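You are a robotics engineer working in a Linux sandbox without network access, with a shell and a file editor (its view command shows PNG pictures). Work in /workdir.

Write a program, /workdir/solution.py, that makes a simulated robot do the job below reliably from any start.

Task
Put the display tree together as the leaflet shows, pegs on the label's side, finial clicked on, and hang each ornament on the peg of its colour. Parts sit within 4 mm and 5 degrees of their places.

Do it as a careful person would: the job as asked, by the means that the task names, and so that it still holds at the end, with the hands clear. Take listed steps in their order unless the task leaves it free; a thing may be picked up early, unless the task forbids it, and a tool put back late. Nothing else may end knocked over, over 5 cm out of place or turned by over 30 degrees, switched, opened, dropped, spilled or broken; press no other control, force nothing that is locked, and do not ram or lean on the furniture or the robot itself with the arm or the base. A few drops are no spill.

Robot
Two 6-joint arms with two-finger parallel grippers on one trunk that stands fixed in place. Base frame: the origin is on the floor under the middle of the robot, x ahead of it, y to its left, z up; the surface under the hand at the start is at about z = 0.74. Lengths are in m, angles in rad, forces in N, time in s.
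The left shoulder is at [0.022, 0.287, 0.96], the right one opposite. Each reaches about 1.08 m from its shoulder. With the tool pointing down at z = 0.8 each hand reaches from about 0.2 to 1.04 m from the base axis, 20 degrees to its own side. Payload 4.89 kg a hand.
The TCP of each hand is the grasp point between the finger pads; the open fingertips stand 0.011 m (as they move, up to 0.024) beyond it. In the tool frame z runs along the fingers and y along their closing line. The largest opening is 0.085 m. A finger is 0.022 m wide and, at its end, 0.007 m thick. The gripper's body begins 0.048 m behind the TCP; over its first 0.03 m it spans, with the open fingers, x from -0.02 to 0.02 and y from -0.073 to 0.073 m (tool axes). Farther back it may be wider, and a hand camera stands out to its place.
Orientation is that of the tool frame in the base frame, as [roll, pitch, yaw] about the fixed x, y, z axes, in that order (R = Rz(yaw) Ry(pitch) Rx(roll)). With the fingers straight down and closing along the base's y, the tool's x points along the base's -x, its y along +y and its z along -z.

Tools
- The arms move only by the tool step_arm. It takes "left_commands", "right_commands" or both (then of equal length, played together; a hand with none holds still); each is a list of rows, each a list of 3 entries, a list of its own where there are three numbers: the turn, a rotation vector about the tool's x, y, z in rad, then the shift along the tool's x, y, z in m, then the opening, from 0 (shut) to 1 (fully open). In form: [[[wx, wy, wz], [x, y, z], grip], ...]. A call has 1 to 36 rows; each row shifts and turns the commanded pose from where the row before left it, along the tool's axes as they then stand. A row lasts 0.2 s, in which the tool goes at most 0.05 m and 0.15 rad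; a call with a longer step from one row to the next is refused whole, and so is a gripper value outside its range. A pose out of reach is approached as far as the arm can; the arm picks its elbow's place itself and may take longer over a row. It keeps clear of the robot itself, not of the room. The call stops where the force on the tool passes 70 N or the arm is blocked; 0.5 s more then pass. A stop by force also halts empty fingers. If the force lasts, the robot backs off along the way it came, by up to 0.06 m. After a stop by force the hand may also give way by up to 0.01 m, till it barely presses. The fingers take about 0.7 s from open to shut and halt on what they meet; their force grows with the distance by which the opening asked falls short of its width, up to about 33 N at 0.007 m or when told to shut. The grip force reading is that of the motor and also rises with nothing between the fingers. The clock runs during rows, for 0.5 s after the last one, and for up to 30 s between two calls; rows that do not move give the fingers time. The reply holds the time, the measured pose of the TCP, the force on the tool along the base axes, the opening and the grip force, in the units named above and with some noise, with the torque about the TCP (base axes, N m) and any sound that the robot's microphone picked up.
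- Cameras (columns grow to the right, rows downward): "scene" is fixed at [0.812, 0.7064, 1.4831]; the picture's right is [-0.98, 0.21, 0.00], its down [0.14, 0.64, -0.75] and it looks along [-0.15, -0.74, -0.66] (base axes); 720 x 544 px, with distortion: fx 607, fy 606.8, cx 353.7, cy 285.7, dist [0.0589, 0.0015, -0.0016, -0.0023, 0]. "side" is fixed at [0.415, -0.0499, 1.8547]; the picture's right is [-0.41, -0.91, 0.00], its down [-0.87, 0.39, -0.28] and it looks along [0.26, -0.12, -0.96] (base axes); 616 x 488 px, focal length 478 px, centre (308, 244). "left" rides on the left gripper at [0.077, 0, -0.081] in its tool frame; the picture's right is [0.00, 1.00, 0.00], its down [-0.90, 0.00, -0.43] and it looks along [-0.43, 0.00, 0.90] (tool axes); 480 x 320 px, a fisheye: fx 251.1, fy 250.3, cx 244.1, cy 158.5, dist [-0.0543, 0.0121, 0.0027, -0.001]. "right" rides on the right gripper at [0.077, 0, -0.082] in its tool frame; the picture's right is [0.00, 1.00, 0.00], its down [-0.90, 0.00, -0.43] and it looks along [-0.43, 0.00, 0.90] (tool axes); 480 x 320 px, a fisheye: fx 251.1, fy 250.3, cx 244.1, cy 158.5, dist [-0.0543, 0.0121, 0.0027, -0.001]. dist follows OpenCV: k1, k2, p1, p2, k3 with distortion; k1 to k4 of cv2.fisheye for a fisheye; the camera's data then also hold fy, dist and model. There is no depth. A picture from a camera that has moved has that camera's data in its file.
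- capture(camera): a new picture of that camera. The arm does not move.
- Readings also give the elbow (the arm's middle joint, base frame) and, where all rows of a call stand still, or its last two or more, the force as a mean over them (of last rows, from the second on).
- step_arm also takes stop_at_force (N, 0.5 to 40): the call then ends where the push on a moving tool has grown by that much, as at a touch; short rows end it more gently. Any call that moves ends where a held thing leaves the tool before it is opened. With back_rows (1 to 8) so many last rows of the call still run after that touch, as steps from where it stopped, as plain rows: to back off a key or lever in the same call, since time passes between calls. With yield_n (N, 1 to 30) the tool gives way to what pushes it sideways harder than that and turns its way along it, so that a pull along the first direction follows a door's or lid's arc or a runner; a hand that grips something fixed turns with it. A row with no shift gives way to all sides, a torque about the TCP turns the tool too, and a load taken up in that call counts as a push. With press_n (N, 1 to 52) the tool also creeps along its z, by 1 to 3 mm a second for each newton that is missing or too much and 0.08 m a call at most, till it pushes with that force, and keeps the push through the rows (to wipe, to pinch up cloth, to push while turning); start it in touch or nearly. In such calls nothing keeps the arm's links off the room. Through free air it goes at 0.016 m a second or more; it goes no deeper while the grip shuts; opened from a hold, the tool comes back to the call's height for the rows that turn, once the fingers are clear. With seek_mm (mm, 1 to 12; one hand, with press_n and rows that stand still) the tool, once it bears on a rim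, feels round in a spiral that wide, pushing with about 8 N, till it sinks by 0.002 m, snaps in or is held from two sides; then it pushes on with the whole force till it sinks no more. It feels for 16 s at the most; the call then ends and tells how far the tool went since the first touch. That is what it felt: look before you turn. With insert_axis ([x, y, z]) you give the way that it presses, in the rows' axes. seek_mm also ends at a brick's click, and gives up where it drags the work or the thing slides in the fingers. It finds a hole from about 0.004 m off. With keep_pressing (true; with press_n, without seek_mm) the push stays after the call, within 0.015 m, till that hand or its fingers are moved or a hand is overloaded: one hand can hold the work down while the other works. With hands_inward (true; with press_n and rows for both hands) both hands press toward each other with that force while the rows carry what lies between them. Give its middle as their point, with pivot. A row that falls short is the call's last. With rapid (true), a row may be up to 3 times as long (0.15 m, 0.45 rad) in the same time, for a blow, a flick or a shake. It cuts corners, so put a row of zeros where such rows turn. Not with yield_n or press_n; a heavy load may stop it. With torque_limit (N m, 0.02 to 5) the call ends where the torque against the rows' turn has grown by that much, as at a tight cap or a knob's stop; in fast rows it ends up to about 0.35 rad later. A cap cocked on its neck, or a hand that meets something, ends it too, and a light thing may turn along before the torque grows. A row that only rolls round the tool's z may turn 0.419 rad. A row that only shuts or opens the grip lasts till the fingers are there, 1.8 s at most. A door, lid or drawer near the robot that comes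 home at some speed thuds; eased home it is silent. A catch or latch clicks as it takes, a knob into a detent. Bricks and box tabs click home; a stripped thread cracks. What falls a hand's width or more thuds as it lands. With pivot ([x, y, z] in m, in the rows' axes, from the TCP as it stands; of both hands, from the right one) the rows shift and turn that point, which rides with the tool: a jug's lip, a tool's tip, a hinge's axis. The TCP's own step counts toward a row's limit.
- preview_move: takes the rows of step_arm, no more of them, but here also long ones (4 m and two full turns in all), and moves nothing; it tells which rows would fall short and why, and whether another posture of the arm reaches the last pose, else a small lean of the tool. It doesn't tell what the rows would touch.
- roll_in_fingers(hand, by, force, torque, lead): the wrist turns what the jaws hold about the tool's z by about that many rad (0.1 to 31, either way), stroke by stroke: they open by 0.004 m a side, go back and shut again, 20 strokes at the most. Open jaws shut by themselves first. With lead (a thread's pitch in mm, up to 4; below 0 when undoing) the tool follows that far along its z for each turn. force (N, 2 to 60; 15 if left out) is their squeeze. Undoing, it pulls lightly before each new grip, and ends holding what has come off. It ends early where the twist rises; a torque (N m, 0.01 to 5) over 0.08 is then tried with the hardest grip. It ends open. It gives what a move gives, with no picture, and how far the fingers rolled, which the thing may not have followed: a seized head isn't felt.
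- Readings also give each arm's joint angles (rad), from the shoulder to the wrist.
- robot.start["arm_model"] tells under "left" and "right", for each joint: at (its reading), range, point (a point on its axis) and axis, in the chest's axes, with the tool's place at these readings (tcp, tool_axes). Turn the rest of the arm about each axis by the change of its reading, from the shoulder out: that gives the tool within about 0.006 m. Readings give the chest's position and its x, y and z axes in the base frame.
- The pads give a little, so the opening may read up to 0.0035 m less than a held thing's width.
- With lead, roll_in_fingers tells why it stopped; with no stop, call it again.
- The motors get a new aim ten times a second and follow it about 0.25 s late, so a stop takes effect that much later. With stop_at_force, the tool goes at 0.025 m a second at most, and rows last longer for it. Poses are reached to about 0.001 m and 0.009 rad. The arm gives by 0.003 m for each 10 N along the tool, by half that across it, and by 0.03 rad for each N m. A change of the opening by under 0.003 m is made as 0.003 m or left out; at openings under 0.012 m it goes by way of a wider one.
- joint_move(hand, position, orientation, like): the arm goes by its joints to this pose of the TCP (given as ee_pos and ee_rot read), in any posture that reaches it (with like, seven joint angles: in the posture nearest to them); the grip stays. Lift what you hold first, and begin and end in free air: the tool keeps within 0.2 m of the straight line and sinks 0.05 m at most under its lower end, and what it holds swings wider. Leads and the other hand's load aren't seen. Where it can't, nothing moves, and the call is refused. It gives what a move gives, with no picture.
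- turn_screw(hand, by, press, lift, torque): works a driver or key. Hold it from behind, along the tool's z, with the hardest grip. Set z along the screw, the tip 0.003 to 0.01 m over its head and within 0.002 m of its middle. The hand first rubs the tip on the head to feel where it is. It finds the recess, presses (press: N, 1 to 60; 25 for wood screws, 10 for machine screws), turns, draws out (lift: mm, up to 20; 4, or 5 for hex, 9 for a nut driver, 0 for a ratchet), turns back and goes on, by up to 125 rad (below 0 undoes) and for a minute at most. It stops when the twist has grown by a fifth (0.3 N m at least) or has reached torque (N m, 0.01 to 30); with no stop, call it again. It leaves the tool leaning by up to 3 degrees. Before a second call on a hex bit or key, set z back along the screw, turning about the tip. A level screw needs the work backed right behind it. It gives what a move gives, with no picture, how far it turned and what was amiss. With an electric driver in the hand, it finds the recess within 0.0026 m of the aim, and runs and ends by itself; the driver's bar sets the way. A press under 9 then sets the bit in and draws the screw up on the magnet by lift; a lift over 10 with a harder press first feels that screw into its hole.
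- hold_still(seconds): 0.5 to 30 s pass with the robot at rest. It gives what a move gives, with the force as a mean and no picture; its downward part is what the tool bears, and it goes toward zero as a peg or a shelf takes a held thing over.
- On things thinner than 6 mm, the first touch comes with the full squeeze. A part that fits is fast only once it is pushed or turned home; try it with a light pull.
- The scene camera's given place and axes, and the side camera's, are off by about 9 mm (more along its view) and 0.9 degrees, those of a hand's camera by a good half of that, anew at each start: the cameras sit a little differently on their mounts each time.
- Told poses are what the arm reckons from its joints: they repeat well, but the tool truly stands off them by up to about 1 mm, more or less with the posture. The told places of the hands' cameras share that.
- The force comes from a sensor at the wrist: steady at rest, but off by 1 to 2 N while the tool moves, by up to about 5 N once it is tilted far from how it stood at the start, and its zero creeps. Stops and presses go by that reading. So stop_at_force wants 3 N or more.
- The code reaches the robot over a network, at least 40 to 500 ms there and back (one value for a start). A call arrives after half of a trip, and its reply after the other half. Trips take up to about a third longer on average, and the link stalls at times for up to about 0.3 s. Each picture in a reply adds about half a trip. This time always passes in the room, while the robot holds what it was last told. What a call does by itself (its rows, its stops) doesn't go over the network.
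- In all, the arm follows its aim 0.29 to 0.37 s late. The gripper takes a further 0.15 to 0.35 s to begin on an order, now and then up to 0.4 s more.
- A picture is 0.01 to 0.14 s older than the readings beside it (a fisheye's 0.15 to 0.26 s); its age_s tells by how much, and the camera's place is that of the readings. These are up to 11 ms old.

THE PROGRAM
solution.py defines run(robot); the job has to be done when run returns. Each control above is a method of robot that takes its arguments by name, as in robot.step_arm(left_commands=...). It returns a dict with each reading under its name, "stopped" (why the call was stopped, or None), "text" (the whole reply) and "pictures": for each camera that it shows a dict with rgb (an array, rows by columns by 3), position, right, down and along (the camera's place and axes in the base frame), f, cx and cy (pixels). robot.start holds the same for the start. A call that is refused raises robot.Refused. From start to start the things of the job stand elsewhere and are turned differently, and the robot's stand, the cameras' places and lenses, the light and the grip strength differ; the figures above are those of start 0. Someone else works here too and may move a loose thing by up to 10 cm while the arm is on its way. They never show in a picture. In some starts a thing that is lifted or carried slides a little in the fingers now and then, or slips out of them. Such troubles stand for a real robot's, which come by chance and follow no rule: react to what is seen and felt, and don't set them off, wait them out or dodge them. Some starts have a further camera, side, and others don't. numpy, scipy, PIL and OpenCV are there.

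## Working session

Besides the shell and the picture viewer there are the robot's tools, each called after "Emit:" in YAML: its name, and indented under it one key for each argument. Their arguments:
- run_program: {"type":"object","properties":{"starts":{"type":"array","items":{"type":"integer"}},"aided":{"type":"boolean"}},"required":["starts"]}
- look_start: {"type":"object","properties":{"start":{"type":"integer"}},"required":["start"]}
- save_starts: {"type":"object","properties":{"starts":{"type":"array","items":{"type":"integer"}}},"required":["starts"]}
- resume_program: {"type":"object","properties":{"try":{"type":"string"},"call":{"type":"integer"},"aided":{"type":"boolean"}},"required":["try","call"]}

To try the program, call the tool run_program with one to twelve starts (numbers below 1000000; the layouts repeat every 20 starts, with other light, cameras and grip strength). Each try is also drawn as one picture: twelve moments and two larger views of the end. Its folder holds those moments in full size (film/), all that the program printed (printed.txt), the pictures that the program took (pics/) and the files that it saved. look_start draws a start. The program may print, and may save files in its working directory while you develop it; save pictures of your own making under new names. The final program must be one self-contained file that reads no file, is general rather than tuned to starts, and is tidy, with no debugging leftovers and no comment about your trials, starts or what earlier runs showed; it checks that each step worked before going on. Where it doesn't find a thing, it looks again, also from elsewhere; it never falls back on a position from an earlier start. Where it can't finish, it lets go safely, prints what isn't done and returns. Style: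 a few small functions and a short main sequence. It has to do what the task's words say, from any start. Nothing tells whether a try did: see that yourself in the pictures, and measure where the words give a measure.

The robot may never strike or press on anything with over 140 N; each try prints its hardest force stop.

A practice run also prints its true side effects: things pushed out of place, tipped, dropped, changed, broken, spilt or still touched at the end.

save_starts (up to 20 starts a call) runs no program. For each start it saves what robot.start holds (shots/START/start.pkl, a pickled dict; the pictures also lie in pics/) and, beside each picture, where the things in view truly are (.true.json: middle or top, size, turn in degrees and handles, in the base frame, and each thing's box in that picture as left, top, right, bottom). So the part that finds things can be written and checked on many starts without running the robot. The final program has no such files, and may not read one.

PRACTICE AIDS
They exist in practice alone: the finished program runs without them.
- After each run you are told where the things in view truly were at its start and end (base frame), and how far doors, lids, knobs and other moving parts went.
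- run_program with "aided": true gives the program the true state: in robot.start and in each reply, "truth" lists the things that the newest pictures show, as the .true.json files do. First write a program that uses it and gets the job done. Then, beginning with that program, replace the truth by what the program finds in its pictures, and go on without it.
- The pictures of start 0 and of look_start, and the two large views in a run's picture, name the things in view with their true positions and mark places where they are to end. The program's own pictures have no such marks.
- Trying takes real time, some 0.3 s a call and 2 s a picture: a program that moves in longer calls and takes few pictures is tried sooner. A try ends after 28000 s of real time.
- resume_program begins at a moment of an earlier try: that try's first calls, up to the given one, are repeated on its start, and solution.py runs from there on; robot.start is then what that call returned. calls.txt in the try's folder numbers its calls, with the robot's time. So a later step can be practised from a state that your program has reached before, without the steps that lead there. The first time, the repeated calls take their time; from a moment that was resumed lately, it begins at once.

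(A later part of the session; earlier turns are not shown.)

```bash
cd /workdir && sed -n 1,330p src/p3.py
```

```text
# ---------------------------------------------------------------- finding

HIGH = 1.05
GAPE = 0.01
FLAT = (3, 3, 0.3, 0.2, 0.2, 2)
LOOKOUTS = dict(left=[(0.58, 0.22), (0.76, 0.18), (0.84, -0.04), (0.60, -0.04)], right=[(0.74, -0.32), (0.55, -0.32)])
LEAST_SCORE = {'foot': 0.14, 'mast': 0.1, 'long arm': 0.2, 'short arm': 0.2, 'finial': 0.4,
               'leaflet': 0.1, 'stick tray': 0.08, 'ornament tray': 0.08}


def overhead(hand, x, y):
    """Takes the hand to where its camera looks down on a place."""
    x, y, hand.grip = max(x, 0.45), max(y, hand.fence + 0.01), 1.
    poses = [hand_at((x - 0.007 * tilt, y, HIGH), 0, tilt) for tilt in range(0, 41, 5)]
    hand.fly(next((T for T in poses if hand.reaches(T)), poses[-1]), HIGH)


def park(hand):
    home = hand_at((0.38, 0.42 * hand.side, HIGH + 0.08))
    if not near(hand.at, home, 0.02, 5):
        hand.fly(home, HIGH)


def colour_at(view, T):
    """The colour of the ornament at T."""
    rim = sample(view.rgb, view.pixels(carry(T, circle(0 * X, 21.5, 48)[:, :3] * MM))[None])
    hue, saturation, _ = cv2.cvtColor(rim, cv2.COLOR_RGB2HSV)[0].T
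    hue = np.degrees(np.angle(saturation ** 2 @ np.exp(1j * np.radians(hue))))
    return min(HUES, key=lambda name: np.hypot(wrap(HUES[name] - hue), 100 * (SATURATIONS[name] - np.median(saturation))))


def sight(views, thing, place, span):
    """Looks for a lying thing within span of a place and keeps its pose. Returns whether it was there."""
    flat, others = shift(*place[:2], TABLE + thing.rest), []
    while len(others) < 4:
        T, score, view = best_of((*spot(view, thing, flat, span, thing.turns, others), view) for view in views)
        if score < LEAST_SCORE.get(thing.name, 0.3):
            break
        T = fit([view], thing, T, (3, 3, 2, 0.5, 0.5, 4))[0]
        if thing.name not in HUES or colour_at(view, T) == thing.name:
            thing.pose = T
            return True
        others.append(T[:3, 3])
    return False


def find(hand, thing):
    """Looks down on the thing's last place, and failing that all over the table. Returns the picture."""
    places = [(*place, 0.2) for place in LOOKOUTS[hand.name] + [(0.72, -0.08), (0.55, -0.08)]]
    for x, y, span in places if thing.pose is None else [(*thing.pose[:2, 3], 0.15)] + places:
        overhead(hand, x, y)
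        view = hand.look()
        if sight([view], thing, (x, y), span):
            return view
    raise Missed('the %s is not to be seen' % thing.name)


def survey(hand, things):
    """Learns where the hand's camera sits and where the things on its side of the table lie."""
    shots = []
    for place in LOOKOUTS[hand.name]:
        overhead(hand, *place)
        shots.append((hand.picture(), hand.at))
    hand.camera = find_camera([picture for picture, _ in shots], hand.at)
    views = [View(*shot, hand.width, hand.camera) for shot in shots]
    names = ['stick tray', 'foot', *STICKS, 'finial'] if hand.side > 0 else ['ornament tray', 'leaflet', *HUES]
    for name in names:
        x, y = np.mean(LOOKOUTS[hand.name], 0) + (0.33 if name == 'leaflet' else 0.05, -0.03)
        if not sight(views, things[name], (x, y), 0.17 if name == 'leaflet' else 0.28):
            find(hand, things[name])
    if hand.side < 0:
        hand.fence = things['ornament tray'].pose[1, 3] - 0.07


def look_at(hand, point, distance, bearing, tilt):
    """Takes a picture of a point toward the bearing, or as nearly so as the hand reaches."""
    leans = [hand_at((0, 0, 0), share * bearing, tilt) for share in np.linspace(1, 0, 10)]
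    poses = [pose(point - carry(T @ hand.camera, distance * Z)) @ T for T in leans]
    hand.fly(next(filter(hand.reaches, poses), poses[0]), HIGH)
    return hand.look()


def label_shows(view, T):
    """Whether the long side toward T's -y is brighter in its middle than at its ends."""
    middle, ends = (np.median(sample(view.rgb, view.pixels(carry(T, slab(*box, 2) * MM))[None]))
                    for box in (((-45, -60, -20), (45, -60, -10)), ((62, -60, -20), (72, -60, -10))))
    return middle > 1.35 * ends


def find_foot(hand, things):
    """Finds the foot, with its label toward its -y; what is on the tree goes with it."""
    foot, before = copy(things['foot']), things['foot'].pose
    find(hand, foot)
    bearing = wrap(2 * (heading(foot.pose) + 90 + 35 * hand.side)) / 2 - 35 * hand.side
    foot.pose = shift(*foot.pose[:2, 3], TABLE + foot.rest) @ turn(Z, bearing - 90)
    view = look_at(hand, carry(foot.pose, -0.03 * Y), 0.3, np.clip(bearing * hand.side, -90, 30) * hand.side, 15)
    confirm([view], foot, FLAT)
    things['foot'].pose = foot.pose @ turn(Z, 0 if label_shows(view, foot.pose) else 180)
    for thing in things.values():
        if thing.mounted and not near(before, things['foot'].pose, 4 * MM, 3):
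            thing.pose = things['foot'].pose @ inv(before) @ thing.pose


# ---------------------------------------------------------------- taking and letting go

HOVER = shift(z=0.015)
HAND_CORNERS = np.array([(102, 0, -70), (-55, 0, -75)]) * MM
SLIDES = np.array([shift(x * MM, 0, z * MM + 0.01) @ turn(Y, a) @ shift(z=-0.01)
                   for x, z, a in sorted(itertools.product(np.arange(-18, 19, 1.5), repeat=3), key=norm)])


def girth(thing, G):
    """The thing's width in the fingers with the grasp G; an ornament may also be taken from rim to ring."""
    return thing.width + 19 * MM * (thing.name in HUES and abs(G[0, 1]) > 0.9)


def handy(hand, T):
    """Whether the hand reaches T with its fingers closing level and its camera and body clear of the table."""
    return abs(T[2, 1]) < 0.25 and carry(T, HAND_CORNERS)[:, 2].min() > TABLE + 0.01 and hand.reaches(T)


def best_grasp(hand, things, thing, grasps):
    """Of the grasps, given with their drawbacks, the one that is within reach and has most room.

    Returns it with the shift by which the hand comes and goes: straight up, or else out from under the tree.
    """
    points = obstacles(things, thing)
    points = points[norm(points - thing.pose[:3, 3], axis=1) < 0.45]
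    tall = points[:, 2] > max(thing.pose[2, 3], TABLE + 0.02)
    for out in (shift(z=0.06), pose(0.04 * Z - 0.06 * things['foot'].pose[:3, 1])):
        best, most, way = None, -np.inf, steps_through([np.eye(4), HOVER, out, shift(z=0.06) @ out], 0.05)
        for G, drawback in grasps:
            T = thing.pose @ G
            drawback = MM * (drawback + 4 * sum(abs(T[:3, 1] @ across) > 0.9 for across in thing.blocked))
            if 6 * MM - drawback > most and handy(hand, T):
                gaps = np.min([room(points, off @ T, girth(thing, G) + GAPE) for off in way], axis=0)
                if gaps[tall].min(initial=1) > 3 * MM and gaps.min(initial=6 * MM) - drawback > most:
                    best, most = G, gaps.min(initial=6 * MM) - drawback
        if best is not None:
            return best, out
    raise Missed('the %s is out of reach' % thing.name)


def lies_on(support, thing):
    return np.all(np.abs(carry(inv(support.pose), thing.pose[:3, 3])[:2]) < support.body.max(0)[:2])


def socket_shows(view, T):
    """Whether the finial at T has a dark spot on top."""
    light = sample(view.lab, view.pixels(carry(T, slab((-8, -8, 14), (8, 8, 14), 1) * MM))[None])[0, :, 0]
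    return np.percentile(light, 6) < 0.35 * np.median(light)


def tumbled(views, thing, T, quality):
    """A better pose than T, if any, for a thing that is propped up or a finial that lies on its head or side."""
    if thing.name == 'finial' and socket_shows(views[-1], T):
        return T @ turn(X, 180) @ shift(z=3 * MM)
    if quality > 0.75:
        return None
    if thing.name == 'finial':
        poses = [pose(T[:3, 3]) @ turn(Z, degrees) @ turn(Y, 87) for degrees in range(0, 360, 15)]
        T = best_of(fit(views, thing, P, (4, 4, 4, 8, 1, 0.1)) for P in poses)[0]
    else:
        T = refit(views, thing, shift(z=0.012) @ thing.pose, (6, 6, 9, 4, 6, 2))[0]
        T = refit(views, thing, T, (3, 3, 3, 3, 2, 1))[0]
    T, better = fit(views[-1:], thing, T, (2, 2, 1, 0.5, 0.5, 0.5))
    return T if better > max(quality + 0.12, 0.55) else None


def close_in(hand, things, thing, grasps, far_view=None):
    """Takes the open fingers round the thing, by sight. Returns the grasp and the way out."""
    grasp, out = best_grasp(hand, things, thing, grasps)
    doubt = np.array((4, 4, 1.5, 1, 1, 3) if thing.name in STICKS else (4, 4, 4, 3, 3, 5 if thing.name in HUES else 0.1))
    hand.grip = (girth(thing, grasp) + GAPE) / OPEN
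    hand.fly(out @ thing.pose @ grasp, HIGH)
    view = hand.look()
    T, quality = refit([view], thing, thing.pose, doubt)
    other = far_view and tumbled([far_view, view], thing, T, quality)
    if other is not None:
        thing.pose = other
        return close_in(hand, things, thing, grasps)
    need(quality > 0.4, 'the %s is no longer there' % thing.name)
    thing.pose = T
    hand.touch(HOVER @ thing.pose @ grasp)
    confirm([hand.look()], thing, doubt / 2, 0.4)
    hand.touch(thing.pose @ grasp)
    if not near(hand.at, thing.pose @ grasp, 4 * MM, 3):
        thing.blocked.append(hand.at[:3, 1])
        raise Missed('something is in the way of the %s' % thing.name)
    return grasp, out


def take(hand, things, thing, grasps):
    """Finds the thing and lifts it. Returns the grasp."""
    view = find(hand, thing)
    if thing.name in HUES:
        floor = 5 * lies_on(things['ornament tray'], thing) + 30 * lies_on(things['foot'], thing)
        thing.pose = at_height(thing.pose, TABLE + (floor + 9) * MM)
    for other in things.values():
        if other.name in (*HUES, 'finial') and other is not thing and not other.mounted and near(other.pose, thing.pose, 0.2, 999):
            sight([view], other, other.pose[:2, 3], 0.12)
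    grasp, out = close_in(hand, things, thing, grasps, view)
    hand.fingers(0)
    need(abs(hand.width - girth(thing, grasp)) < 3.5 * MM, 'the fingers missed the %s' % thing.name)
    along_pads = untwist(inv(hand.at) @ thing.pose @ grasp) * [1, 0, 1, 0, 1, 0]
    hand.held, hand.hold, hand.span = thing, twist(along_pads) @ inv(grasp), hand.width
    hand.go(HOVER @ hand.aim, out @ hand.aim)
    return grasp


def fetch(hand, things, thing, good, spare):
    """Takes the thing with a good grasp; one that lies awkwardly is first laid in the clear with a spare one."""
    grasp = take(hand, things, thing, good + spare)
    if any(grasp is G for G, _ in spare):
        lay_aside(hand, things)
        take(hand, things, thing, good)


def check_hold(hand):
    """Sees how the held thing now sits in the fingers. Returns the picture.

    An arm can only slide along the pads; of the finial only the ball shows, which tells nothing of a turn.
    """
    thing, held = hand.held, hand.at @ hand.hold
    need(abs(hand.width - hand.span) < 3.5 * MM, 'the %s has slipped' % thing.name)
    view, across = hand.look(), 0.2 if thing.name in PEGS else 2
    doubt = np.array([2, across, 2, across, 2, across])
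    T, quality = fit([view], thing, held, doubt / 4)
    if thing.name == 'finial':
        slid, better = refit([view], thing, held, (4, 4, 1.5, 0.1, 0.1, 0.1))
    else:
        slid, better = search([view], thing, hand.at @ SLIDES @ hand.hold, doubt)
    if better > quality + 0.12:
        T, quality = slid, better
    need(quality > 0.35, 'the %s has moved in the fingers' % thing.name)
    hand.hold = inv(hand.at) @ T
    return view


def confirm(views, thing, doubt, least=0.3):
    T, quality = refit(views, thing, thing.pose, doubt)
    need(quality > least, 'the %s is no longer there' % thing.name)
    thing.pose = T


def let_go(hand, back=0.06):
    hand.held.pose = hand.at @ hand.hold
    hand.fingers(min(hand.span + 0.016, OPEN))
    hand.held = None
    hand.move(hand.aim @ shift(z=-back))


def bring(hand, things, T):
    """Carries the held thing to T, no higher than it must."""
    goal, points = T @ inv(hand.hold), obstacles(things, hand.held)
    for height in (0.81, 0.87, 0.93, 1.02):
        way = hand.way(raised(hand.aim, height), raised(goal, height))
        load = np.vstack([carry(tool @ hand.hold, hand.held.body) for tool in way])
        gaps = [KDTree(points).query(load)[0].min(), load[:, 2].min() - TABLE] + [room(points, tool, hand.width).min() for tool in way]
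        if min(gaps) > 0.02:
            break
    hand.fly(goal, height)


def lay_down(hand, things, T):
    bring(hand, things, HOVER @ T)
    hand.touch(shift(z=-0.008) @ T @ inv(hand.hold), 4, 2 * MM)
    let_go(hand)


def ways_to_lie(hand):
    """The turns, with their drawbacks, that let the held thing be taken well; the finial may have to lie down before it can stand."""
    if hand.held.name != 'finial':
        return [(turn(Z, degrees), 5 * k) for k, degrees in enumerate([-90] if hand.held.name in STICKS else [180, 120, -120])]
    across = np.degrees(np.arctan2(hand.hold[1, 1], hand.hold[1, 0]))
    return [(turn(Z, -90 * k), 5 * k) for k in range(4)] + [(turn(X, -87) @ turn(Z, degrees - across), 99) for degrees in (0, 180)]


def lay_aside(hand, things):
    """Lays the held thing at the freest place in its tray where the hand has room."""
    thing, tray = hand.held, things['stick tray' if hand.side > 0 else 'ornament tray']
    points = obstacles(things, thing)
    others, options = KDTree(points[:, :2]), []
    for place, (R, drawback) in itertools.product(slab((-132, -80, 0), (132, 80, 0), 11) * MM, ways_to_lie(hand)):
        T = at_height(pose(carry(tray.pose, place)), TABLE + thing.rest + 2 * MM) @ R
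        gap = others.query(carry(T, thing.body)[:, :2])[0].min()
        options += [(drawback * MM - gap, T)] * int(gap > 4 * MM)
    for _, T in sorted(options, key=lambda option: option[0]):
        if handy(hand, T @ inv(hand.hold)) and room(points, T @ inv(hand.hold), hand.span + GAPE).min() > 3 * MM:
            return lay_down(hand, things, T)
    raise Missed('there is no place for the %s' % thing.name)


def recover(hand, things):
    """After a miss: puts what the hand still holds back where it lay, or notes where it fell, and rises."""
    hand.move(rest=4)
    if hand.held and hand.width > hand.span / 2:
        lay_down(hand, things, hand.held.pose)
    elif hand.held:
        hand.held.pose, hand.held = at_height(hand.at @ hand.hold, TABLE + hand.held.rest), None
    hand.fingers(max(hand.width, 0.045))
    hand.move(hand.aim @ shift(z=-0.03), shift(z=0.03) @ hand.aim @ shift(z=-0.03))


def seat(hand, T, force, slack):
    """Lowers the held thing to within slack of T; where it catches on the way, lifts it a little and tries beside."""
    for k in range(20):
        aside = turn(Z, 137.5 * k)[:2, 0] @ [1.2 * np.cross(hand.at[:3, 1], Z), 0.5 * hand.at[:3, 1]] * np.sqrt(k) * MM
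        height = (hand.at @ hand.hold - T)[2, 3]
        hand.settle(pose(aside + (height + 4 * MM * (k > 0)) * Z) @ T @ inv(hand.hold))
        free = hand.touch(pose(aside - 10 * MM * Z) @ T @ inv(hand.hold), force, 2 * MM)
        need(hand.width > hand.span - 3.5 * MM, 'the %s has slipped' % hand.held.name)
        need(not free, 'the %s meets nothing' % hand.held.name)
        if (hand.at @ hand.hold - T)[2, 3] < slack:
            return
    raise Missed('the %s does not go home' % hand.held.name)


# ---------------------------------------------------------------- the foot's way

def work_place(things):
    """Where both hands can work on the tree: beside the stick tray, short of the leaflet, label to the right."""
    leaflet = carry(things['leaflet'].pose, [0.21 * X, -0.21 * X])[:, 0].min()
    return shift(min(leaflet - 0.2, 0.77), things['stick tray'].pose[1, 3] - 0.25, TABLE + 0.03)


def foot_route(things):
    """The foot's poses on its roomiest way to the work place, in steps of 1 cm or 10 degrees."""
```

```bash
cd /workdir && sed -n 331,760p src/p3.py
```

```text
    foot, goal, cell = things['foot'].pose, work_place(things), 2 * MM
    points = obstacles(things, things['foot'], things['mast'])
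    edge = carry(things['stick tray'].pose, things['stick tray'].body)[:, 0].min() - 0.02
    free = np.ones((700, 700), bool)
    free[:int(edge / cell)] = False
    free[tuple(np.clip((points[points[:, 2] < TABLE + 0.04, :2].T + [[0], [0.7]]) / cell, 0, 699).astype(int))] = False
    grid = np.mgrid[-36:17, -24:21, :36]
    places, headings = foot[:2, 3] @ [1, 1j] + 0.01 * (grid[0] + 1j * grid[1]), heading(foot) + 10 * grid[2]
    rim = places[..., None] + np.exp(1j * np.radians(headings))[..., None] * (frame(85, 60, 0, 10)[:, :2] @ [MM, 1j * MM])
    gaps = distance_transform_edt(free)[(rim.real / cell).astype(int), ((rim.imag + 0.7) / cell).astype(int)].min(-1) * cell
    outside = 100 * np.maximum(places.real - 0.9, 0) + 1e5 * np.maximum(edge + 0.07 - places.real, 0)
    nodes, edges = np.arange(gaps.size).reshape(gaps.shape), []
    for step in [(1, 0, 0), (0, 1, 0), (1, 1, 0), (1, -1, 0), (0, 0, 1)]:
        ends = np.roll(nodes, step, (0, 1, 2))
        gap = np.minimum(gaps, gaps.flat[ends]) - WOBBLE * step[2]
        cost = norm(np.multiply(step, (1, 1, 4))) * (1 + 30 * np.exp(-gap / 0.005) + outside)
        edges.append(np.array([cost, nodes, ends])[:, np.abs(places - places.flat[ends]) < 0.02])
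    cost, a, b = np.hstack(edges)
    costs, before = dijkstra(coo_matrix((cost, (a.astype(int), b.astype(int)))), False, nodes[36, 24, 0], True)
    way = [np.argmin(costs + (800 * np.abs(places - goal[:2, 3] @ [1, 1j]) + 5 * np.abs(wrap(headings))).ravel())]
    while before[way[0]] >= 0:
        way.insert(0, before[way[0]])
    return [shift(places.flat[k].real, places.flat[k].imag, goal[2, 3]) @ turn(Z, headings.flat[k]) for k in way]


def mast_side(hand, route):
    """The mast's pose in the foot with which the hand can follow the route farthest, and that part of the route."""
    def stretch(socket):
        tools = [T @ socket @ MAST_GRASP for T in route]
        fine = [hand.reaches(T) and -118 < np.degrees(np.arctan2(T[1, 2], T[0, 2])) < 45 for T in tools]
        return socket, route[:(fine + [False]).index(False)]
    socket, part = max((stretch(turn(Z, 90 * k) @ UPRIGHT) for k in range(4)), key=lambda option: len(option[1]))
    need(part, 'the foot is out of reach')
    return socket, part


def wobbled(route):
    """The route with small circles in its turns: the foot turns lightly only while it slides."""
    path, phase = [], 0
    for a, b in zip(route, route[1:]):
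        angle = wrap(heading(b) - heading(a))
        if abs(angle) < 1:
            path.append(b)
        for s in np.arange(1, 10) / 9 if abs(angle) >= 1 else ():
            phase += 30
            path.append(pose(WOBBLE * turn(Z, phase)[:3, 0]) @ a @ turn(Z, angle * s))
    return path + route[-1:]


# ---------------------------------------------------------------- the steps

WOBBLE = 0.01
UPRIGHT = shift(z=0.083) @ turn(Y, -90)
ARM_TOPS = {'long arm': 0.016, 'short arm': 0.106}
MAST_GRASP = hand_at((-0.043, 0, 0.017), 180, 45, 180)
ARM_GRASP = hand_at((-0.027, 0, 0.0105), 0, 45, 180)


def stick_grasps(good, middle):
    """The good grasp, and as spare ones a steeper one and both turned round about the middle."""
    steep = shift(z=1.5 * MM) @ good @ turn(Y, -15) @ turn(Z, 180)
    round_about = shift(middle) @ turn(Z, 180) @ shift(-middle)
    return [(good, 0)], [(round_about @ good, 10), (steep, 11), (round_about @ steep, 11)]


def finial_grasps():
    """Good ones, from any side with the camera on top, and spare ones for when it lies on its side or head."""
    def grasp(bearing, tilt, spin):
        return hand_at((0, 0, 0), bearing, tilt, spin) @ shift(z=-0.016)
    leans = ((40, 0), (87, 0), (87, 180), (130, 0))
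    return ([(grasp(bearing, 45, 180), abs(wrap(bearing + 90)) / 60) for bearing in range(-180, 180, 15)],
            [(grasp(bearing, tilt, spin), 5 + tilt / 8) for bearing in range(0, 360, 90) for tilt, spin in leans])


def ornament_grasps(hand, root):
    """Across the disc clear of the ring, or from rim to ring, with the fingertips just clear of what it lies on.

    The good ones have the camera over the ring, lean away from the ring, and let the hand reach the peg at `root`.
    """
    sides = [(aside + back, 0, -6, 5) for back in (0, 180) for aside in range(-40, 41, 10)]
    sides += [(aside, 9.5, -8.5, -5) for aside in (90, -90)]
    good, spare = [], []
    for (aside, x, z, off_middle), lean in itertools.product(sides, (12, 0, 24, -12, 36, -24, 48)):
        G = hand_at(np.array([x, 0, z + 6 * np.sin(np.radians(abs(lean)))]) * MM, 180 + aside, lean)
        G = G @ shift(np.sign(lean) * off_middle * MM, 0, -fingertip((48 + 2 * x) * MM))
        if abs(aside) <= 30 and 0 <= lean <= 36 and hand.reaches(on_peg(root, 0.03, pitch_for(G)) @ G):
            good.append((G, abs(aside) / 20 + abs(lean - 10) / 16))
        else:
            spare.append((G, 3.5 + abs(lean) / 16 + x / 6))
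    return good, spare


def clear_finial(hand, things, finial):
    """Lays the finial in the stick tray if it stands where the foot has to go."""
    if not lies_on(things['stick tray'], finial):
        fetch(hand, things, finial, *finial_grasps())
        lay_aside(hand, things)
        find(hand, finial)


def stand_mast(hand, things, mast):
    foot = things['foot']
    find_foot(hand, things)
    socket = mast_side(hand, [foot.pose])[0]
    fetch(hand, things, mast, *stick_grasps(MAST_GRASP, -0.05))
    hand.fly(shift(z=0.1) @ foot.pose @ socket @ inv(hand.hold), 0.95)
    view, held = hand.look(), hand.at @ hand.hold
    T, quality = refit([view], Thing('butt', butt_outline), held, (6, 0.5, 0.3, 0.2, 0.2, 0.2))
    need(quality > 0.3 and near(T, held, 3 * MM, 2), 'the mast has slid in the fingers')
    confirm([view], foot, FLAT)
    hand.move(shift(z=0.028) @ foot.pose @ socket @ inv(hand.hold))
    seat(hand, foot.pose @ socket, 10, 8 * MM)
    let_go(hand, 0.08)
    mast.mounted = True


def move_foot(hand, things, foot):
    """Slides and turns the foot to the work place, by the mast."""
    mast = things['mast']
    for _ in range(6):
        find_foot(hand, things)
        route = foot_route(things)
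        if all(near(foot.pose, T, 0.025, 15) for T in route) and abs(heading(foot.pose)) < 9:
            return
        socket, route = mast_side(hand, route)
        hand.grip = 0.05 / OPEN
        hand.fly(foot.pose @ socket @ MAST_GRASP @ shift(z=-0.08), HIGH)
        confirm([hand.look()], foot, FLAT)
        need(hand.touch(foot.pose @ socket @ MAST_GRASP), 'something is in the way of the mast')
        hand.fingers(0)
        need(abs(hand.width - mast.width) < 3.5 * MM, 'the fingers missed the mast')
        hold = inv(foot.pose) @ shift(z=2 * MM) @ hand.at
        hand.move(*[T @ hold for T in [foot.pose] + wobbled(route)], step=8 * MM)
        hand.settle(shift(z=-2 * MM) @ hand.aim)
        foot.pose = at_height(hand.at @ inv(hold), foot.pose[2, 3])
        mast.pose = foot.pose @ socket
        hand.fingers(0.05)
        hand.move(hand.aim @ shift(z=-0.08))
    raise Missed('the foot does not get to its place')


def on_mast(hand, things, height):
    """Sees from two sides how the mast stands. Returns the pose of a part at that height on it, turned like the foot."""
    foot, mast = things['foot'], things['mast']
    hand.grip = 1.
    views = [look_at(hand, carry(foot.pose, 0.18 * Z), 0.17, bearing, 20) for bearing in (0, -90)]
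    confirm(views, foot, FLAT)
    leans = [foot.pose @ turn(X, a) @ turn(Y, b) @ UPRIGHT for a, b in itertools.product((-1.5, 0, 1.5), repeat=2)]
    mast.pose, quality = best_of(fit(views, mast, T, (0.5, 1.5, 1.5, 1, 0.7, 0.7)) for T in leans)
    need(quality > 0.3, 'the mast does not stand as it should')
    up = mast.pose[:3, 0]
    along = unit(np.cross(foot.pose[:3, 1], up))
    return pose(carry(mast.pose, height * X), np.column_stack([along, np.cross(up, along), up]))


def swing_round(hand, things):
    """Turns the held arm level over its tray, the way that the wrist can, till it is nearly in line with the foot."""
    x, y = things['stick tray'].pose[:2, 3]
    headings = np.linspace((heading(hand.at @ hand.hold) + 25) % 360 - 385, -330, 10)
    tools = [hand.drawn_in(shift(x, y + 0.05, 0.88) @ turn(Z, degrees) @ inv(hand.hold)) for degrees in headings]
    bring(hand, things, tools[0] @ hand.hold)
    hand.go(*tools[1:])


def mount_arm(hand, things, arm):
    if not arm.mounted:
        goal = on_mast(hand, things, ARM_TOPS[arm.name])
        over = goal @ shift(z=0.14 - ARM_TOPS[arm.name])
        fetch(hand, things, arm, *stick_grasps(ARM_GRASP, 0))
        swing_round(hand, things)
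        hand.fly(shift(z=0.012) @ over @ inv(hand.hold), 1.015)
        check_hold(hand)
        hand.move(over @ inv(hand.hold))
        seat(hand, goal, 7, 10 * MM)
        let_go(hand)
        arm.pose, arm.mounted = goal, True
    confirm([hand.look()], arm, (3, 3, 2, 2, 3, 3))


def on_peg(root, depth, pitch, drop=0.):
    """An ornament's pose with its ring at that depth on a peg and its face turned up by pitch."""
    return root @ shift(0, -depth, -drop) @ turn(X, 5.2 - pitch) @ pose(axes=np.column_stack([Z, -X, -Y])) @ pose(-RING)


def pitch_for(grasp):
    """How far to turn an ornament's face up for hanging it, so that the hand comes from above."""
    return np.clip(22 + np.degrees(np.arcsin(grasp[0, 2])), 5, 40)


def askew(things, arm):
    return apart(things['foot'].pose, arm.pose)[1]


def inspect(hand, things, arm):
    """Sees from the front how the arm rocks on the mast and which ornaments hang on it."""
    level = pose(arm.pose[:3, 3], things['foot'].pose[:3, :3])
    hand.grip = 1.
    views = [look_at(hand, carry(level, -0.02 * Z), 0.24, heading(level) + 90, tilt) for tilt in (10, 40)]
    confirm(views, things['foot'], FLAT)
    arm.pose = level
    confirm(views, arm, (2, 2, 1, 1, 3.5, 3))
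    for colour, x in PEGS[arm.name].items():
        ornament = things[colour]
        T, score = spot(views[-1], ornament, on_peg(arm.pose @ peg(x), 0.015, 0, 3.5 * MM), 0.012, range(-8, 9, 4))
        if score > 0.12 or ornament.mounted:
            ornament.pose, ornament.mounted = T if score > 0.12 else at_height(T, TABLE + ornament.rest), score > 0.12


def thread(hand, arm, tool, at_peg):
    """Slides the held ring over a peg and lowers it on to it; `tool` gives the hand's pose for a depth on the peg."""
    for drop in np.array([2, 4, 0, -2]) * MM:
        confirm([check_hold(hand)], arm, (3, 3, 1, 0.2, 1, 1))
        before = tool(0.04, drop)
        hand.settle(before)
        hand.touch(tool(0.015, drop), 3, 2 * MM)
        try:
            confirm([check_hold(hand)], arm, (2, 2, 1, 0.2, 3, 3))
            x, y, z = carry(inv(arm.pose @ at_peg) @ hand.at @ hand.hold, RING) / MM
            need(np.hypot(x, z) < 7 and -24 < y < 0, 'the ring is beside its peg')
            return hand.touch(tool(0.015, drop + 2.5 * MM), 3, 1 * MM)
        except Missed:
            hand.move(before, before @ shift(z=-0.01), step=0.01)
            confirm([hand.look()], arm, (2, 2, 1, 0.2, 3, 3))
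    raise Missed('the ring does not go on its peg')


def hang(hand, things, ornament):
    arm = next(things[name] for name in PEGS if ornament.name in PEGS[name])
    at_peg = peg(PEGS[arm.name][ornament.name])

    def tool(depth, drop=0.):
        return on_peg(arm.pose @ at_peg, depth, pitch, drop) @ inv(hand.hold)

    if not ornament.mounted:
        fetch(hand, things, ornament, *ornament_grasps(hand, arm.pose @ at_peg))
        pitch = pitch_for(inv(hand.hold))
        stage = np.array([arm.pose[0, 3], arm.pose[1, 3] - 0.19, 0.84])
        hand.go(at_height(hand.aim, 0.84), hand.rolled(stage, hand.aim[:3, 2], hand.wrist(hand.aim)[0]),
                hand.rolled(stage, 0.3 * Y - Z, hand.wrist(tool(0.05))[0]), tool(0.05))
        thread(hand, arm, tool, at_peg)
        let_go(hand, 0.08)
        ornament.mounted = True
    inspect(hand, things, arm)
    need(ornament.mounted, 'the %s ornament does not hang' % ornament.name)


def square_arm(hand, things, arm):
    """Sets the arm level and in line with the foot if it has swung within its play; the grasp lies between two pegs."""
    grasp = shift(min(PEGS[arm.name].values()) * MM + 0.06) @ ARM_GRASP
    if askew(things, arm) < 2.5:
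        return
    hand.grip = (arm.width + GAPE) / OPEN
    hand.fly(shift(z=0.03) @ arm.pose @ grasp, HIGH)
    confirm([hand.look()], arm, (3, 3, 2, 1, 2, 2))
    need(hand.touch(arm.pose @ grasp), 'something is in the way of the %s' % arm.name)
    hand.fingers(0)
    hand.touch(pose(arm.pose[:3, 3], things['foot'].pose[:3, :3]) @ inv(arm.pose) @ hand.aim, 8, 1 * MM)
    hand.fingers(arm.width + GAPE)
    hand.move(shift(z=0.03) @ hand.aim)
    confirm([hand.look()], arm, (2, 2, 1, 1, 3, 3))
    need(askew(things, arm) < 2.5, 'the %s is askew' % arm.name)


def set_finial(hand, things, finial):
    """Sets the finial loosely on the mast's tip."""
    arm = things['short arm']
    fetch(hand, things, finial, *finial_grasps())
    upright = pose(axes=(hand_at((0, 0, 0), -90, 45, 180) @ hand.hold)[:3, :3])

    def over_tip(height, beside=0.):
        return shift(0, beside, height) @ pose(arm.pose[:3, 3] + 0.0214 * Z) @ upright

    hand.fly(over_tip(0.021, 0.04) @ inv(hand.hold), 1.02)
    confirm([check_hold(hand)], arm, (3, 3, 1, 1, 1, 2))
    hand.move(over_tip(0.016) @ inv(hand.hold), step=0.02)
    seat(hand, over_tip(0), 4, 4 * MM)
    let_go(hand)


def click_finial(hand, things, finial):
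    """Presses the finial down with the end of one shut finger, as upright as the hand reaches, till it is heard to click."""
    tip = things['short arm'].pose[:3, 3]
    if finial.pose[2, 3] < tip[2]:
        set_finial(hand, things, finial)
    leans = [hand_at((0, 0, 0), -40, tilt)[:3, 2] for tilt in range(0, 21, 4)]
    poses = [hand.rolled(tip + 0.03 * Z - 0.039 * z, z, 105) @ shift(y=3 * MM) for z in leans]
    above = next(filter(hand.reaches, poses), poses[-1])
    hand.grip = 0.
    hand.fly(above, above[2, 3] + 0.015)
    for force in (18, 30):
        if not finial.mounted:
            hand.touch(shift(z=-0.035) @ above, force, 1 * MM)
            finial.mounted = 'snap' in hand.reply['text'] and 'pop' not in hand.reply['text']
    if hand.at[2, 3] < above[2, 3] - 0.022:
        finial.pose = at_height(finial.pose, TABLE + finial.rest)
    hand.move(above @ shift(z=-0.02))
    need(finial.mounted, 'the finial does not click')


def look_over(hand, things, arm):
    """Looks at the arm once more and hangs up what it lacks."""
    inspect(hand, things, arm)
    for colour in PEGS[arm.name]:
        if not things[colour].mounted:
            hang(hand, things, things[colour])


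def plumb_mast(hand, things, arm):
    """Eases the mast upright with the side of the shut fingers if the ornaments have drawn it over within its play."""
    def lean():
        return -carry(inv(things['foot'].pose), arm.pose[:3, 3])[1]

    if lean() > 3 * MM:
        beside = things['foot'].pose @ hand_at((0, -0.036, 0.225), 90)
        hand.grip = 0.
        hand.fly(beside, HIGH)
        hand.touch(beside @ shift(-0.012), 3, 1 * MM)
        hand.move(beside, step=1 * MM)
        inspect(hand, things, arm)
    need(lean() < 4 * MM, 'the mast leans')


def attempt(step, hand, other, things, *more):
    """Does a step with the other hand out of the way, afresh after each miss. Returns whether it worked."""
    for tries in range(6):
        try:
            park(other)
            if tries == 3 and things['mast'].mounted:
                with suppress(Missed):
                    find_foot(hand, things)
            step(hand, things, *more)
            return True
        except (Missed, hand.robot.Refused) as miss:
            print('Trying again:', miss)
            try:
                recover(hand, things)
            except (Missed, hand.robot.Refused):
                hand.held = None
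                hand.fingers(OPEN)
    return False


def run(robot):
    left, right, things = Hand(robot, 'left'), Hand(robot, 'right'), make_things()
    steps = [(survey, right), (survey, left), (clear_finial, left, 'finial'), (stand_mast, left, 'mast'), (move_foot, left, 'foot')]
    for arm, colours in PEGS.items():
        steps += [(mount_arm, left, arm)] + [(hang, right, colour) for colour in colours] + [(square_arm, left, arm)]
    steps += [(click_finial, left, 'finial')] + [(look_over, right, arm) for arm in PEGS] + [(plumb_mast, right, 'short arm')]
    for step, hand, *names in steps:
        worked = attempt(step, hand, left if hand is right else right, things, *map(things.get, names))
        if not worked and step in (survey, stand_mast, move_foot, mount_arm):
            break
    with suppress(Missed):
        park(left)
        park(right)
    missing = [name for name in (*STICKS, *HUES, 'finial') if not things[name].mounted]
    print('Not on the tree: ' + ', '.join(missing) if missing else 'The tree is done.')
```

```bash
cd /workdir && ls runs | tail -8 && cat dev/hooks.py && cat dev/neardrop.py && cat dev/lean.py && cat dev/verdict.py && cat build.sh
```

```text
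032_start111
032_start112
032_start113
032_start114
032_start115
033_start108
033_start111
033_start114


import pickle, time
LOG = open('log.txt', 'w')
TRUTH, COUNT = {}, [0]
def log(*a): print(*a, file=LOG, flush=True)
def fmt(T): return "[%.1f %.1f %.1f|%.1f %.1f %.1f]" % (*T[:3, 3]*1e3, *Rotation.from_matrix(T[:3, :3]).as_euler('ZYX', degrees=True))
def rel(A, B):
    v = untwist(inv(A)@B); return "(%.1f %.1f %.1f|%.1f %.1f %.1f)" % (*v[:3]*1e3, *np.degrees(v[3:]))
def true(name):
    key = {'foot': 'tree foot', 'mast': 'stepped mast', 'long arm': 'long peg arm', 'short arm': 'short peg arm', 'finial': 'gold finial'}.get(name, name if 'tray' in name or name == 'leaflet' else name+' ornament')
    t = TRUTH.get(key)
    return '' if t is None else 'TRUE %s yaw %s tilt %s z %s' % (t['centre'], t.get('yaw'), t.get('tilt'), t.get('foot_top_z'))
_move, _look, _fit, _spot, _step = Hand.move, Hand.look, fit, spot, [0]
def move(self, *goals, **kw):
    ok = _move(self, *goals, **kw); r = self.reply
    extra = [l[:260] for l in r['text'].split('\n') if not l.startswith(('left_', 'right_', 'chest', 'time', 'truth', 'stops so far')) and 'joints allow' not in l]
    log('%5.0f %s' % (r['time'], self.name[0]), fmt(self.at), 'off', rel(goals[-1], self.at) if goals else '', 'F', self.force.tolist(), 'w %.1f' % (self.width*1e3), 'roll %.0f' % np.degrees(r[self.name+'_joint angles'][-1]), *extra)
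    return ok
def picture(self):
    r = self.robot.capture(camera=self.name); TRUTH.clear(); TRUTH.update({t['name']: t for t in r.get('truth', [])})
    COUNT[0] += 1; p = dict(r['pictures'][self.name]); p['n'] = COUNT[0]
    pickle.dump(dict(picture=p, tool=self.at, width=self.width, camera=self.camera, truth=dict(TRUTH), hand=self.name), open('v%03d.pkl' % COUNT[0], 'wb'))
    return p
FITS, QUIET, _refit = [], [], refit
def refit(views, thing, T, doubt):
    QUIET.append(1); P, q = _refit(views, thing, T, doubt); QUIET.pop()
    return noted(views, thing, T, doubt, P, q)
def fit(views, thing, T, doubt, *x): return noted(views, thing, T, doubt, *_fit(views, thing, T, doubt, *x))
def noted(views, thing, T, doubt, P, q):
    if thing.name != 'fingers' and not QUIET:
        n = views[-1].lens['n']; FITS.append((n, thing.name, T, P, q, doubt)); pickle.dump(FITS, open('fits.pkl', 'wb'))
        log('      fit v%d' % n, thing.name, fmt(P), 'moved', rel(T, P), 'q %.2f' % q, true(thing.name) if n == COUNT[0] else '')
    return P, q
def spot(view, thing, T, *a, **k):
    P, s = _spot(view, thing, T, *a, **k)
    if s > 0.1 or abs(T[2, 2]) < .5: log(('      spot v%d' if T[2, 2] > .5 else '      hung v%d') % view.lens['n'], thing.name, fmt(P), 's %.2f' % s)
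    return P, s
Hand.move, Hand.picture = move, picture
_attempt, _need = attempt, need
def attempt(step, hand, other, things, *more):
    log('==', step.__name__, *[t.name for t in more]); ok = _attempt(step, hand, other, things, *more)
    pickle.dump({k: t.pose for k, t in things.items()}, open('poses_%s.pkl' % step.__name__, 'wb')); return ok
def need(condition, complaint):
    if not condition: log('!!', complaint)
    _need(condition, complaint)
_tumbled = tumbled
def tumbled(views, thing, T, q):
    QUIET.append(1); P = _tumbled(views, thing, T, q); QUIET.pop()
    if P is not None: log('      TUMBLED', thing.name, fmt(P), np.round(P[:3, 2], 2), true(thing.name))
    return P
_label = label_shows
def label_shows(view, T):
    m, e = (np.median(sample(view.rgb, view.pixels(carry(T, slab(*box, 2) * MM))[None])) for box in (((-45, -60, -20), (45, -60, -10)), ((62, -60, -20), (72, -60, -10))))
    log('      label ratio %.2f' % (m/e), fmt(T), true('foot')); return _label(view, T)
_search = search
def search(views, thing, poses, doubt):
    QUIET.append(1); P, q = _search(views, thing, poses, doubt); QUIET.pop()
    return noted(views, thing, poses[0], doubt, P, q)
_run = run
def run(robot):
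    _run(robot)
    t = {}
    for cam in ('right', 'scene'):
        t.update({k['name']: k for k in robot.capture(camera=cam).get('truth', [])})
    pickle.dump(t, open('end.pkl', 'wb'))


_thread, DROPPED = thread, set()
def thread(hand, arm, tool, at_peg):
    rng = np.random.default_rng(int(hand.robot.start['pictures']['left']['rgb'].sum()) + len(DROPPED))
    if hand.held.name in DROPPED: return _thread(hand, arm, tool, at_peg)
    DROPPED.add(hand.held.name); name = hand.held.name
    hand.move(tool(rng.uniform(0.036, 0.09)))
    hand.fingers(hand.width + .012); hand.move(rest=5); hand.held.pose, hand.held = at_height(hand.at @ hand.hold, TABLE + .012), None
    t = {k['name']: k for k in hand.robot.capture(camera='scene').get('truth', [])}; hand.look(); t.update(TRUTH)
    o, f = t.get(name + ' ornament'), t.get('tree foot')
    print('DROP', name, o and f and np.round((np.array(o['centre']) - [*f['centre'][:2], .74]) * 1e3).astype(int), o and (o['yaw'], o['tilt'])); log('!! DROP', name)
    raise Missed('dropped')


_look_over = look_over
def look_over(hand, things, arm):
    if arm.name == 'short arm':
        beside = things['foot'].pose @ hand_at((0, 0.036, 0.225), 90)
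        hand.grip = 0.; hand.fly(beside, HIGH); hand.touch(beside @ shift(0.016), 3, 1 * MM); hand.move(beside, step=1 * MM)
    _look_over(hand, things, arm)
    if arm.name == 'short arm': print('leaning', np.round((np.array(TRUTH['short peg arm']['centre']) - TRUTH['tree foot']['centre']) * 1e3), np.round(carry(inv(things['foot'].pose), arm.pose[:3, 3]) * 1e3, 1))
import glob,pickle,sys,re
import numpy as np
W=lambda a:(a+180)%360-180
for d in sorted(sum((glob.glob('runs/%s*_start*'%p) for p in sys.argv[1:]),[])):
    try: t=pickle.load(open(d+'/end.pkl','rb')); s=open(d+'/log.txt').read()
    except Exception as e: print(d,'no data'); continue
    try:
        f=t['tree foot']; a=np.radians(f['yaw']); R=np.array([[np.cos(a),np.sin(a),0],[-np.sin(a),np.cos(a),0],[0,0,1]])
        rel=lambda n:R@(np.array(t[n]['centre'])-[*f['centre'][:2],0])*1e3
        out=[];ok=True
        for n,p in (('stepped mast',(0,0,860)),('long peg arm',(0,-15.5,861)),('short peg arm',(0,-15.5,951)),('gold finial',(0,0,975))):
            e=np.linalg.norm(rel(n)-p); yaw=W(t[n]['yaw']-f['yaw']) if 'arm' in n else 0; tilt=t[n]['tilt']-(90 if 'mast' in n and t[n]['tilt']>45 else 0)
            out.append('%s %.1fmm y%d t%d'%(n.split()[-1 if 'arm' not in n else 0],e,yaw,tilt)); ok&=e<4 and np.hypot(yaw,tilt)<5
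        ok&=t['gold finial']['foot_top_z'][0]<0.9595 and 'snap' in s and 'pop' not in s
        ys=[]
        for c,x,z in (('green',129,834),('yellow',43,834),('orange',-43,834),('red',-129,834),('pink',86,923),('purple',0,923),('blue',-86,923)):
            r=rel(c+' ornament'); ok&=abs(r[0]-x)<8 and abs(r[2]-z)<3 and -40<r[1]<-17; ys.append(int(-r[1]))
        print(d[5:],'OK ' if ok else 'BAD',' | '.join(out),ys,'thuds',s.count('thud'),'slips',s.count('left the tool'))
    except KeyError as e: print(d,'missing',e)
#!/bin/bash
cd /workdir; cat "$@" > solution.py; python3 -c "import ast;ast.parse(open('/workdir/solution.py').read())" && wc -l solution.py
```

```bash
cd /workdir && grep -n "t=10[2-9][0-9]\|Trying" runs/033_start111/log.txt | cut -c1-220 | head -70
```

```text
(no output)
```

```bash
cd /workdir && awk '$1+0>=1030 && $1+0<=1110 {f=1} f{print; n++} n>45{exit}' runs/033_start111/log.txt | cut -c1-230
```

```text
 1030 r [750.4 -125.9 940.2|122.6 -55.7 147.2] off (0.1 0.3 -0.4|-0.3 0.1 0.0) F [-2.8, 0.0, 0.6] w 47.7 roll 72
 1031 r [751.8 -147.7 942.2|122.5 -55.7 147.3] off (-0.2 0.5 -0.1|-0.3 0.0 0.1) F [-2.6, 0.5, 0.5] w 47.7 roll 68
 1033 r [751.8 -147.6 942.2|122.5 -55.7 147.3] off  F [-2.3, 0.2, 0.4] w 60.5 roll 68 heard: thud
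 1035 r [751.8 -147.6 942.2|122.5 -55.7 147.3] off  F [-2.7, 0.5, 0.6] w 60.5 roll 68
!! DROP purple
 1037 r [751.8 -147.6 942.2|122.5 -55.7 147.3] off  F [-2.1, 0.6, 0.7] w 60.5 roll 68
 1039 r [751.8 -147.6 942.2|122.5 -55.7 147.3] off  F [-2.0, 0.3, 0.2] w 60.5 roll 68
 1040 r [749.8 -174.0 986.4|122.5 -55.7 147.3] off (-0.4 0.7 -0.1|-0.3 0.0 0.1) F [-2.7, -0.1, 0.6] w 60.5 roll 63
 1045 r [756.8 -131.8 1049.6|180.0 0.0 179.8] off (-1.2 0.0 0.4|-0.2 -0.0 0.0) F [-1.2, -0.4, 0.0] w 85.1 roll 12
      spot v106 purple [753.1 -89.3 752.0|80.0 0.0 0.0] s 0.36
      fit v106 purple [754.3 -89.3 752.1|79.7 -0.0 0.0] moved (0.2 -1.2 0.1|0.0 -0.0 -0.3) q 0.56 TRUE [0.749, -0.081, 0.774] yaw -14.0 tilt 0 z [0.77, 0.779]
      spot v106 finial [846.4 6.5 759.0|0.0 0.0 0.0] s 0.20
 1053 r [754.9 -102.4 853.0|-90.5 23.8 179.9] off (-0.2 -0.6 0.0|-0.0 0.2 0.2) F [-1.7, 0.0, 0.5] w 58.4 roll -82
      fit v107 purple [748.0 -90.2 778.8|76.6 0.6 0.2] moved (-2.0 6.1 -0.2|0.3 0.6 -3.2) q 0.70 TRUE [0.749, -0.081, 0.774] yaw -14.0 tilt 0 z [0.77, 0.779]
 1057 r [747.7 -103.5 807.7|-93.5 23.4 179.5] off (0.3 -0.4 0.1|-0.2 0.1 -0.1) F [-1.7, 0.2, 0.9] w 58.4 roll -79
      fit v108 purple [747.8 -89.1 778.3|75.9 0.1 -0.3] moved (0.9 0.4 -0.5|-0.5 -0.5 -0.7) q 0.72 TRUE [0.749, -0.081, 0.774] yaw -14.0 tilt 0 z [0.77, 0.779]
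 1060 r [747.0 -102.5 791.8|-93.8 23.7 -179.7] off (0.3 -0.2 0.4|-0.1 0.2 -0.2) F [-1.7, 0.0, 0.5] w 58.4 roll -78
 1062 r [746.7 -103.1 793.4|-94.3 23.7 -179.9] off  F [-2.3, 0.0, 3.1] w 48.0 roll -78
 1064 r [746.7 -102.6 851.9|-94.2 23.7 -179.9] off (0.4 0.1 0.3|-0.0 0.2 0.2) F [-1.7, 0.0, -0.1] w 48.0 roll -78
 1077 r [697.0 -386.6 785.0|10.3 24.2 -179.9] off (0.1 -0.1 -1.1|-0.0 -0.4 -0.3) F [1.7, -0.6, 2.4] w 48.0 roll 165
 1080 r [696.8 -386.9 769.4|10.3 24.3 -179.9] off (-3.2 0.2 -7.7|-0.0 -0.5 -0.3) F [0.0, -0.6, 0.5] w 48.0 roll 165 stopped in row 10 (right hand): the force on the tool changed by as much as was asked; the commanded pose now lies
 1082 r [696.7 -386.9 769.5|10.1 23.8 179.7] off  F [-0.2, -0.5, -0.7] w 64.3 roll 165
 1084 r [720.0 -382.7 824.6|9.7 24.0 -180.0] off (-1.2 -0.1 -0.0|0.2 0.3 0.6) F [-0.5, -1.2, -1.2] w 64.3 roll 166
 1093 r [683.4 -389.1 1049.4|179.9 -0.3 180.0] off (-0.5 0.3 0.6|-0.0 0.3 0.1) F [-0.6, 0.1, -0.1] w 85.1 roll -10
      spot v109 purple [685.4 -389.4 752.0|180.0 0.0 0.0] s 0.60
      fit v109 purple [685.2 -390.2 752.5|179.5 0.0 0.0] moved (0.2 0.8 0.5|0.0 0.0 -0.5) q 0.88 TRUE [0.675, -0.389, 0.749] yaw 90.0 tilt 0 z [0.745, 0.754]
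      spot v109 blue [573.6 -236.2 752.0|20.0 0.0 0.0] s 0.46
      fit v109 blue [573.6 -235.7 752.4|19.9 0.0 0.0] moved (0.2 0.5 0.4|0.0 0.0 -0.1) q 0.55 TRUE [0.583, -0.234, 0.749] yaw -76.0 tilt 0 z [0.745, 0.754]
 1097 r [675.4 -389.1 828.9|179.4 11.8 179.8] off (0.5 1.0 0.1|-0.2 0.2 0.1) F [-1.2, 0.5, 0.2] w 58.4 roll -10
      fit v110 purple [686.0 -389.3 753.4|-180.0 -0.2 -0.5] moved (-0.8 -0.9 -0.6|-0.5 -0.2 0.5) q 0.84 TRUE [0.675, -0.389, 0.749] yaw 90.0 tilt 0 z [0.745, 0.754]
 1101 r [675.9 -389.2 783.8|179.8 11.9 179.3] off (0.8 0.2 -0.3|-0.2 -0.1 0.1) F [-1.5, -0.1, 0.3] w 58.4 roll -10
      fit v111 purple [685.6 -389.0 753.0|179.9 -0.2 -0.6] moved (0.4 -0.3 -0.4|-0.1 0.0 -0.1) q 0.03 TRUE [0.671, -0.316, 0.749] yaw 93.0 tilt 0 z [0.745, 0.754]
!! the purple is no longer there
 1103 r [675.9 -389.2 783.8|179.8 11.9 179.3] off  F [-1.5, 0.3, 0.4] w 58.4 roll -10
 1105 r [675.9 -389.2 783.8|179.8 11.9 179.3] off  F [-1.5, 0.7, 0.1] w 58.4 roll -10
 1106 r [669.9 -389.8 842.7|179.8 12.0 179.3] off (0.7 -0.1 0.1|-0.2 -0.3 0.1) F [-0.9, 0.7, 0.0] w 58.4 roll -11
 1109 r [685.3 -389.9 1050.1|179.9 -0.1 179.9] off (0.7 -0.6 -0.1|-0.1 0.1 0.1) F [-1.2, -0.4, -0.5] w 85.1 roll -10
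      spot v112 purple [678.5 -316.8 752.0|180.0 0.0 0.0] s 0.53
      fit v112 purple [679.1 -317.5 752.2|-179.5 0.0 0.0] moved (-0.6 0.7 0.2|0.0 0.0 0.5) q 0.75 TRUE [0.671, -0.316, 0.749] yaw 93.0 tilt 0 z [0.745, 0.754]
      spot v112 blue [573.6 -238.2 752.0|20.0 0.0 0.0] s 0.45
      fit v112 blue [573.2 -239.1 751.6|17.1 0.0 -0.0] moved (-0.7 -0.8 -0.4|-0.0 0.0 -2.9) q 0.73 TRUE [0.583, -0.234, 0.749] yaw -76.0 tilt 0 z [0.745, 0.754]
 1113 r [668.8 -317.2 828.9|-179.7 11.7 179.8] off (1.0 0.4 0.0|-0.2 0.3 0.1) F [-1.4, 0.3, 0.5] w 58.4 roll -4
      fit v113 purple [680.9 -315.8 753.7|-177.0 -0.2 -0.2] moved (-1.8 -1.7 -0.3|-0.2 -0.2 2.5) q 0.82 TRUE [0.671, -0.316, 0.749] yaw 93.0 tilt 0 z [0.745, 0.754]
 1117 r [671.2 -315.7 784.4|-177.2 11.8 179.4] off (0.2 0.7 -0.6|-0.3 0.0 0.2) F [-1.4, 0.1, 0.2] w 58.4 roll -6
      fit v114 purple [681.6 -315.7 753.4|-177.1 -0.2 -0.4] moved (-0.8 -0.1 -0.3|-0.2 -0.1 -0.1) q 0.72 TRUE [0.671, -0.316, 0.749] yaw 93.0 tilt 0 z [0.745, 0.754]
 1119 r [671.3 -315.5 768.8|-177.2 11.8 179.4] off (1.0 0.8 -0.4|-0.2 -0.0 0.0) F [-1.1, 0.8, 0.4] w 58.4 roll -6
```

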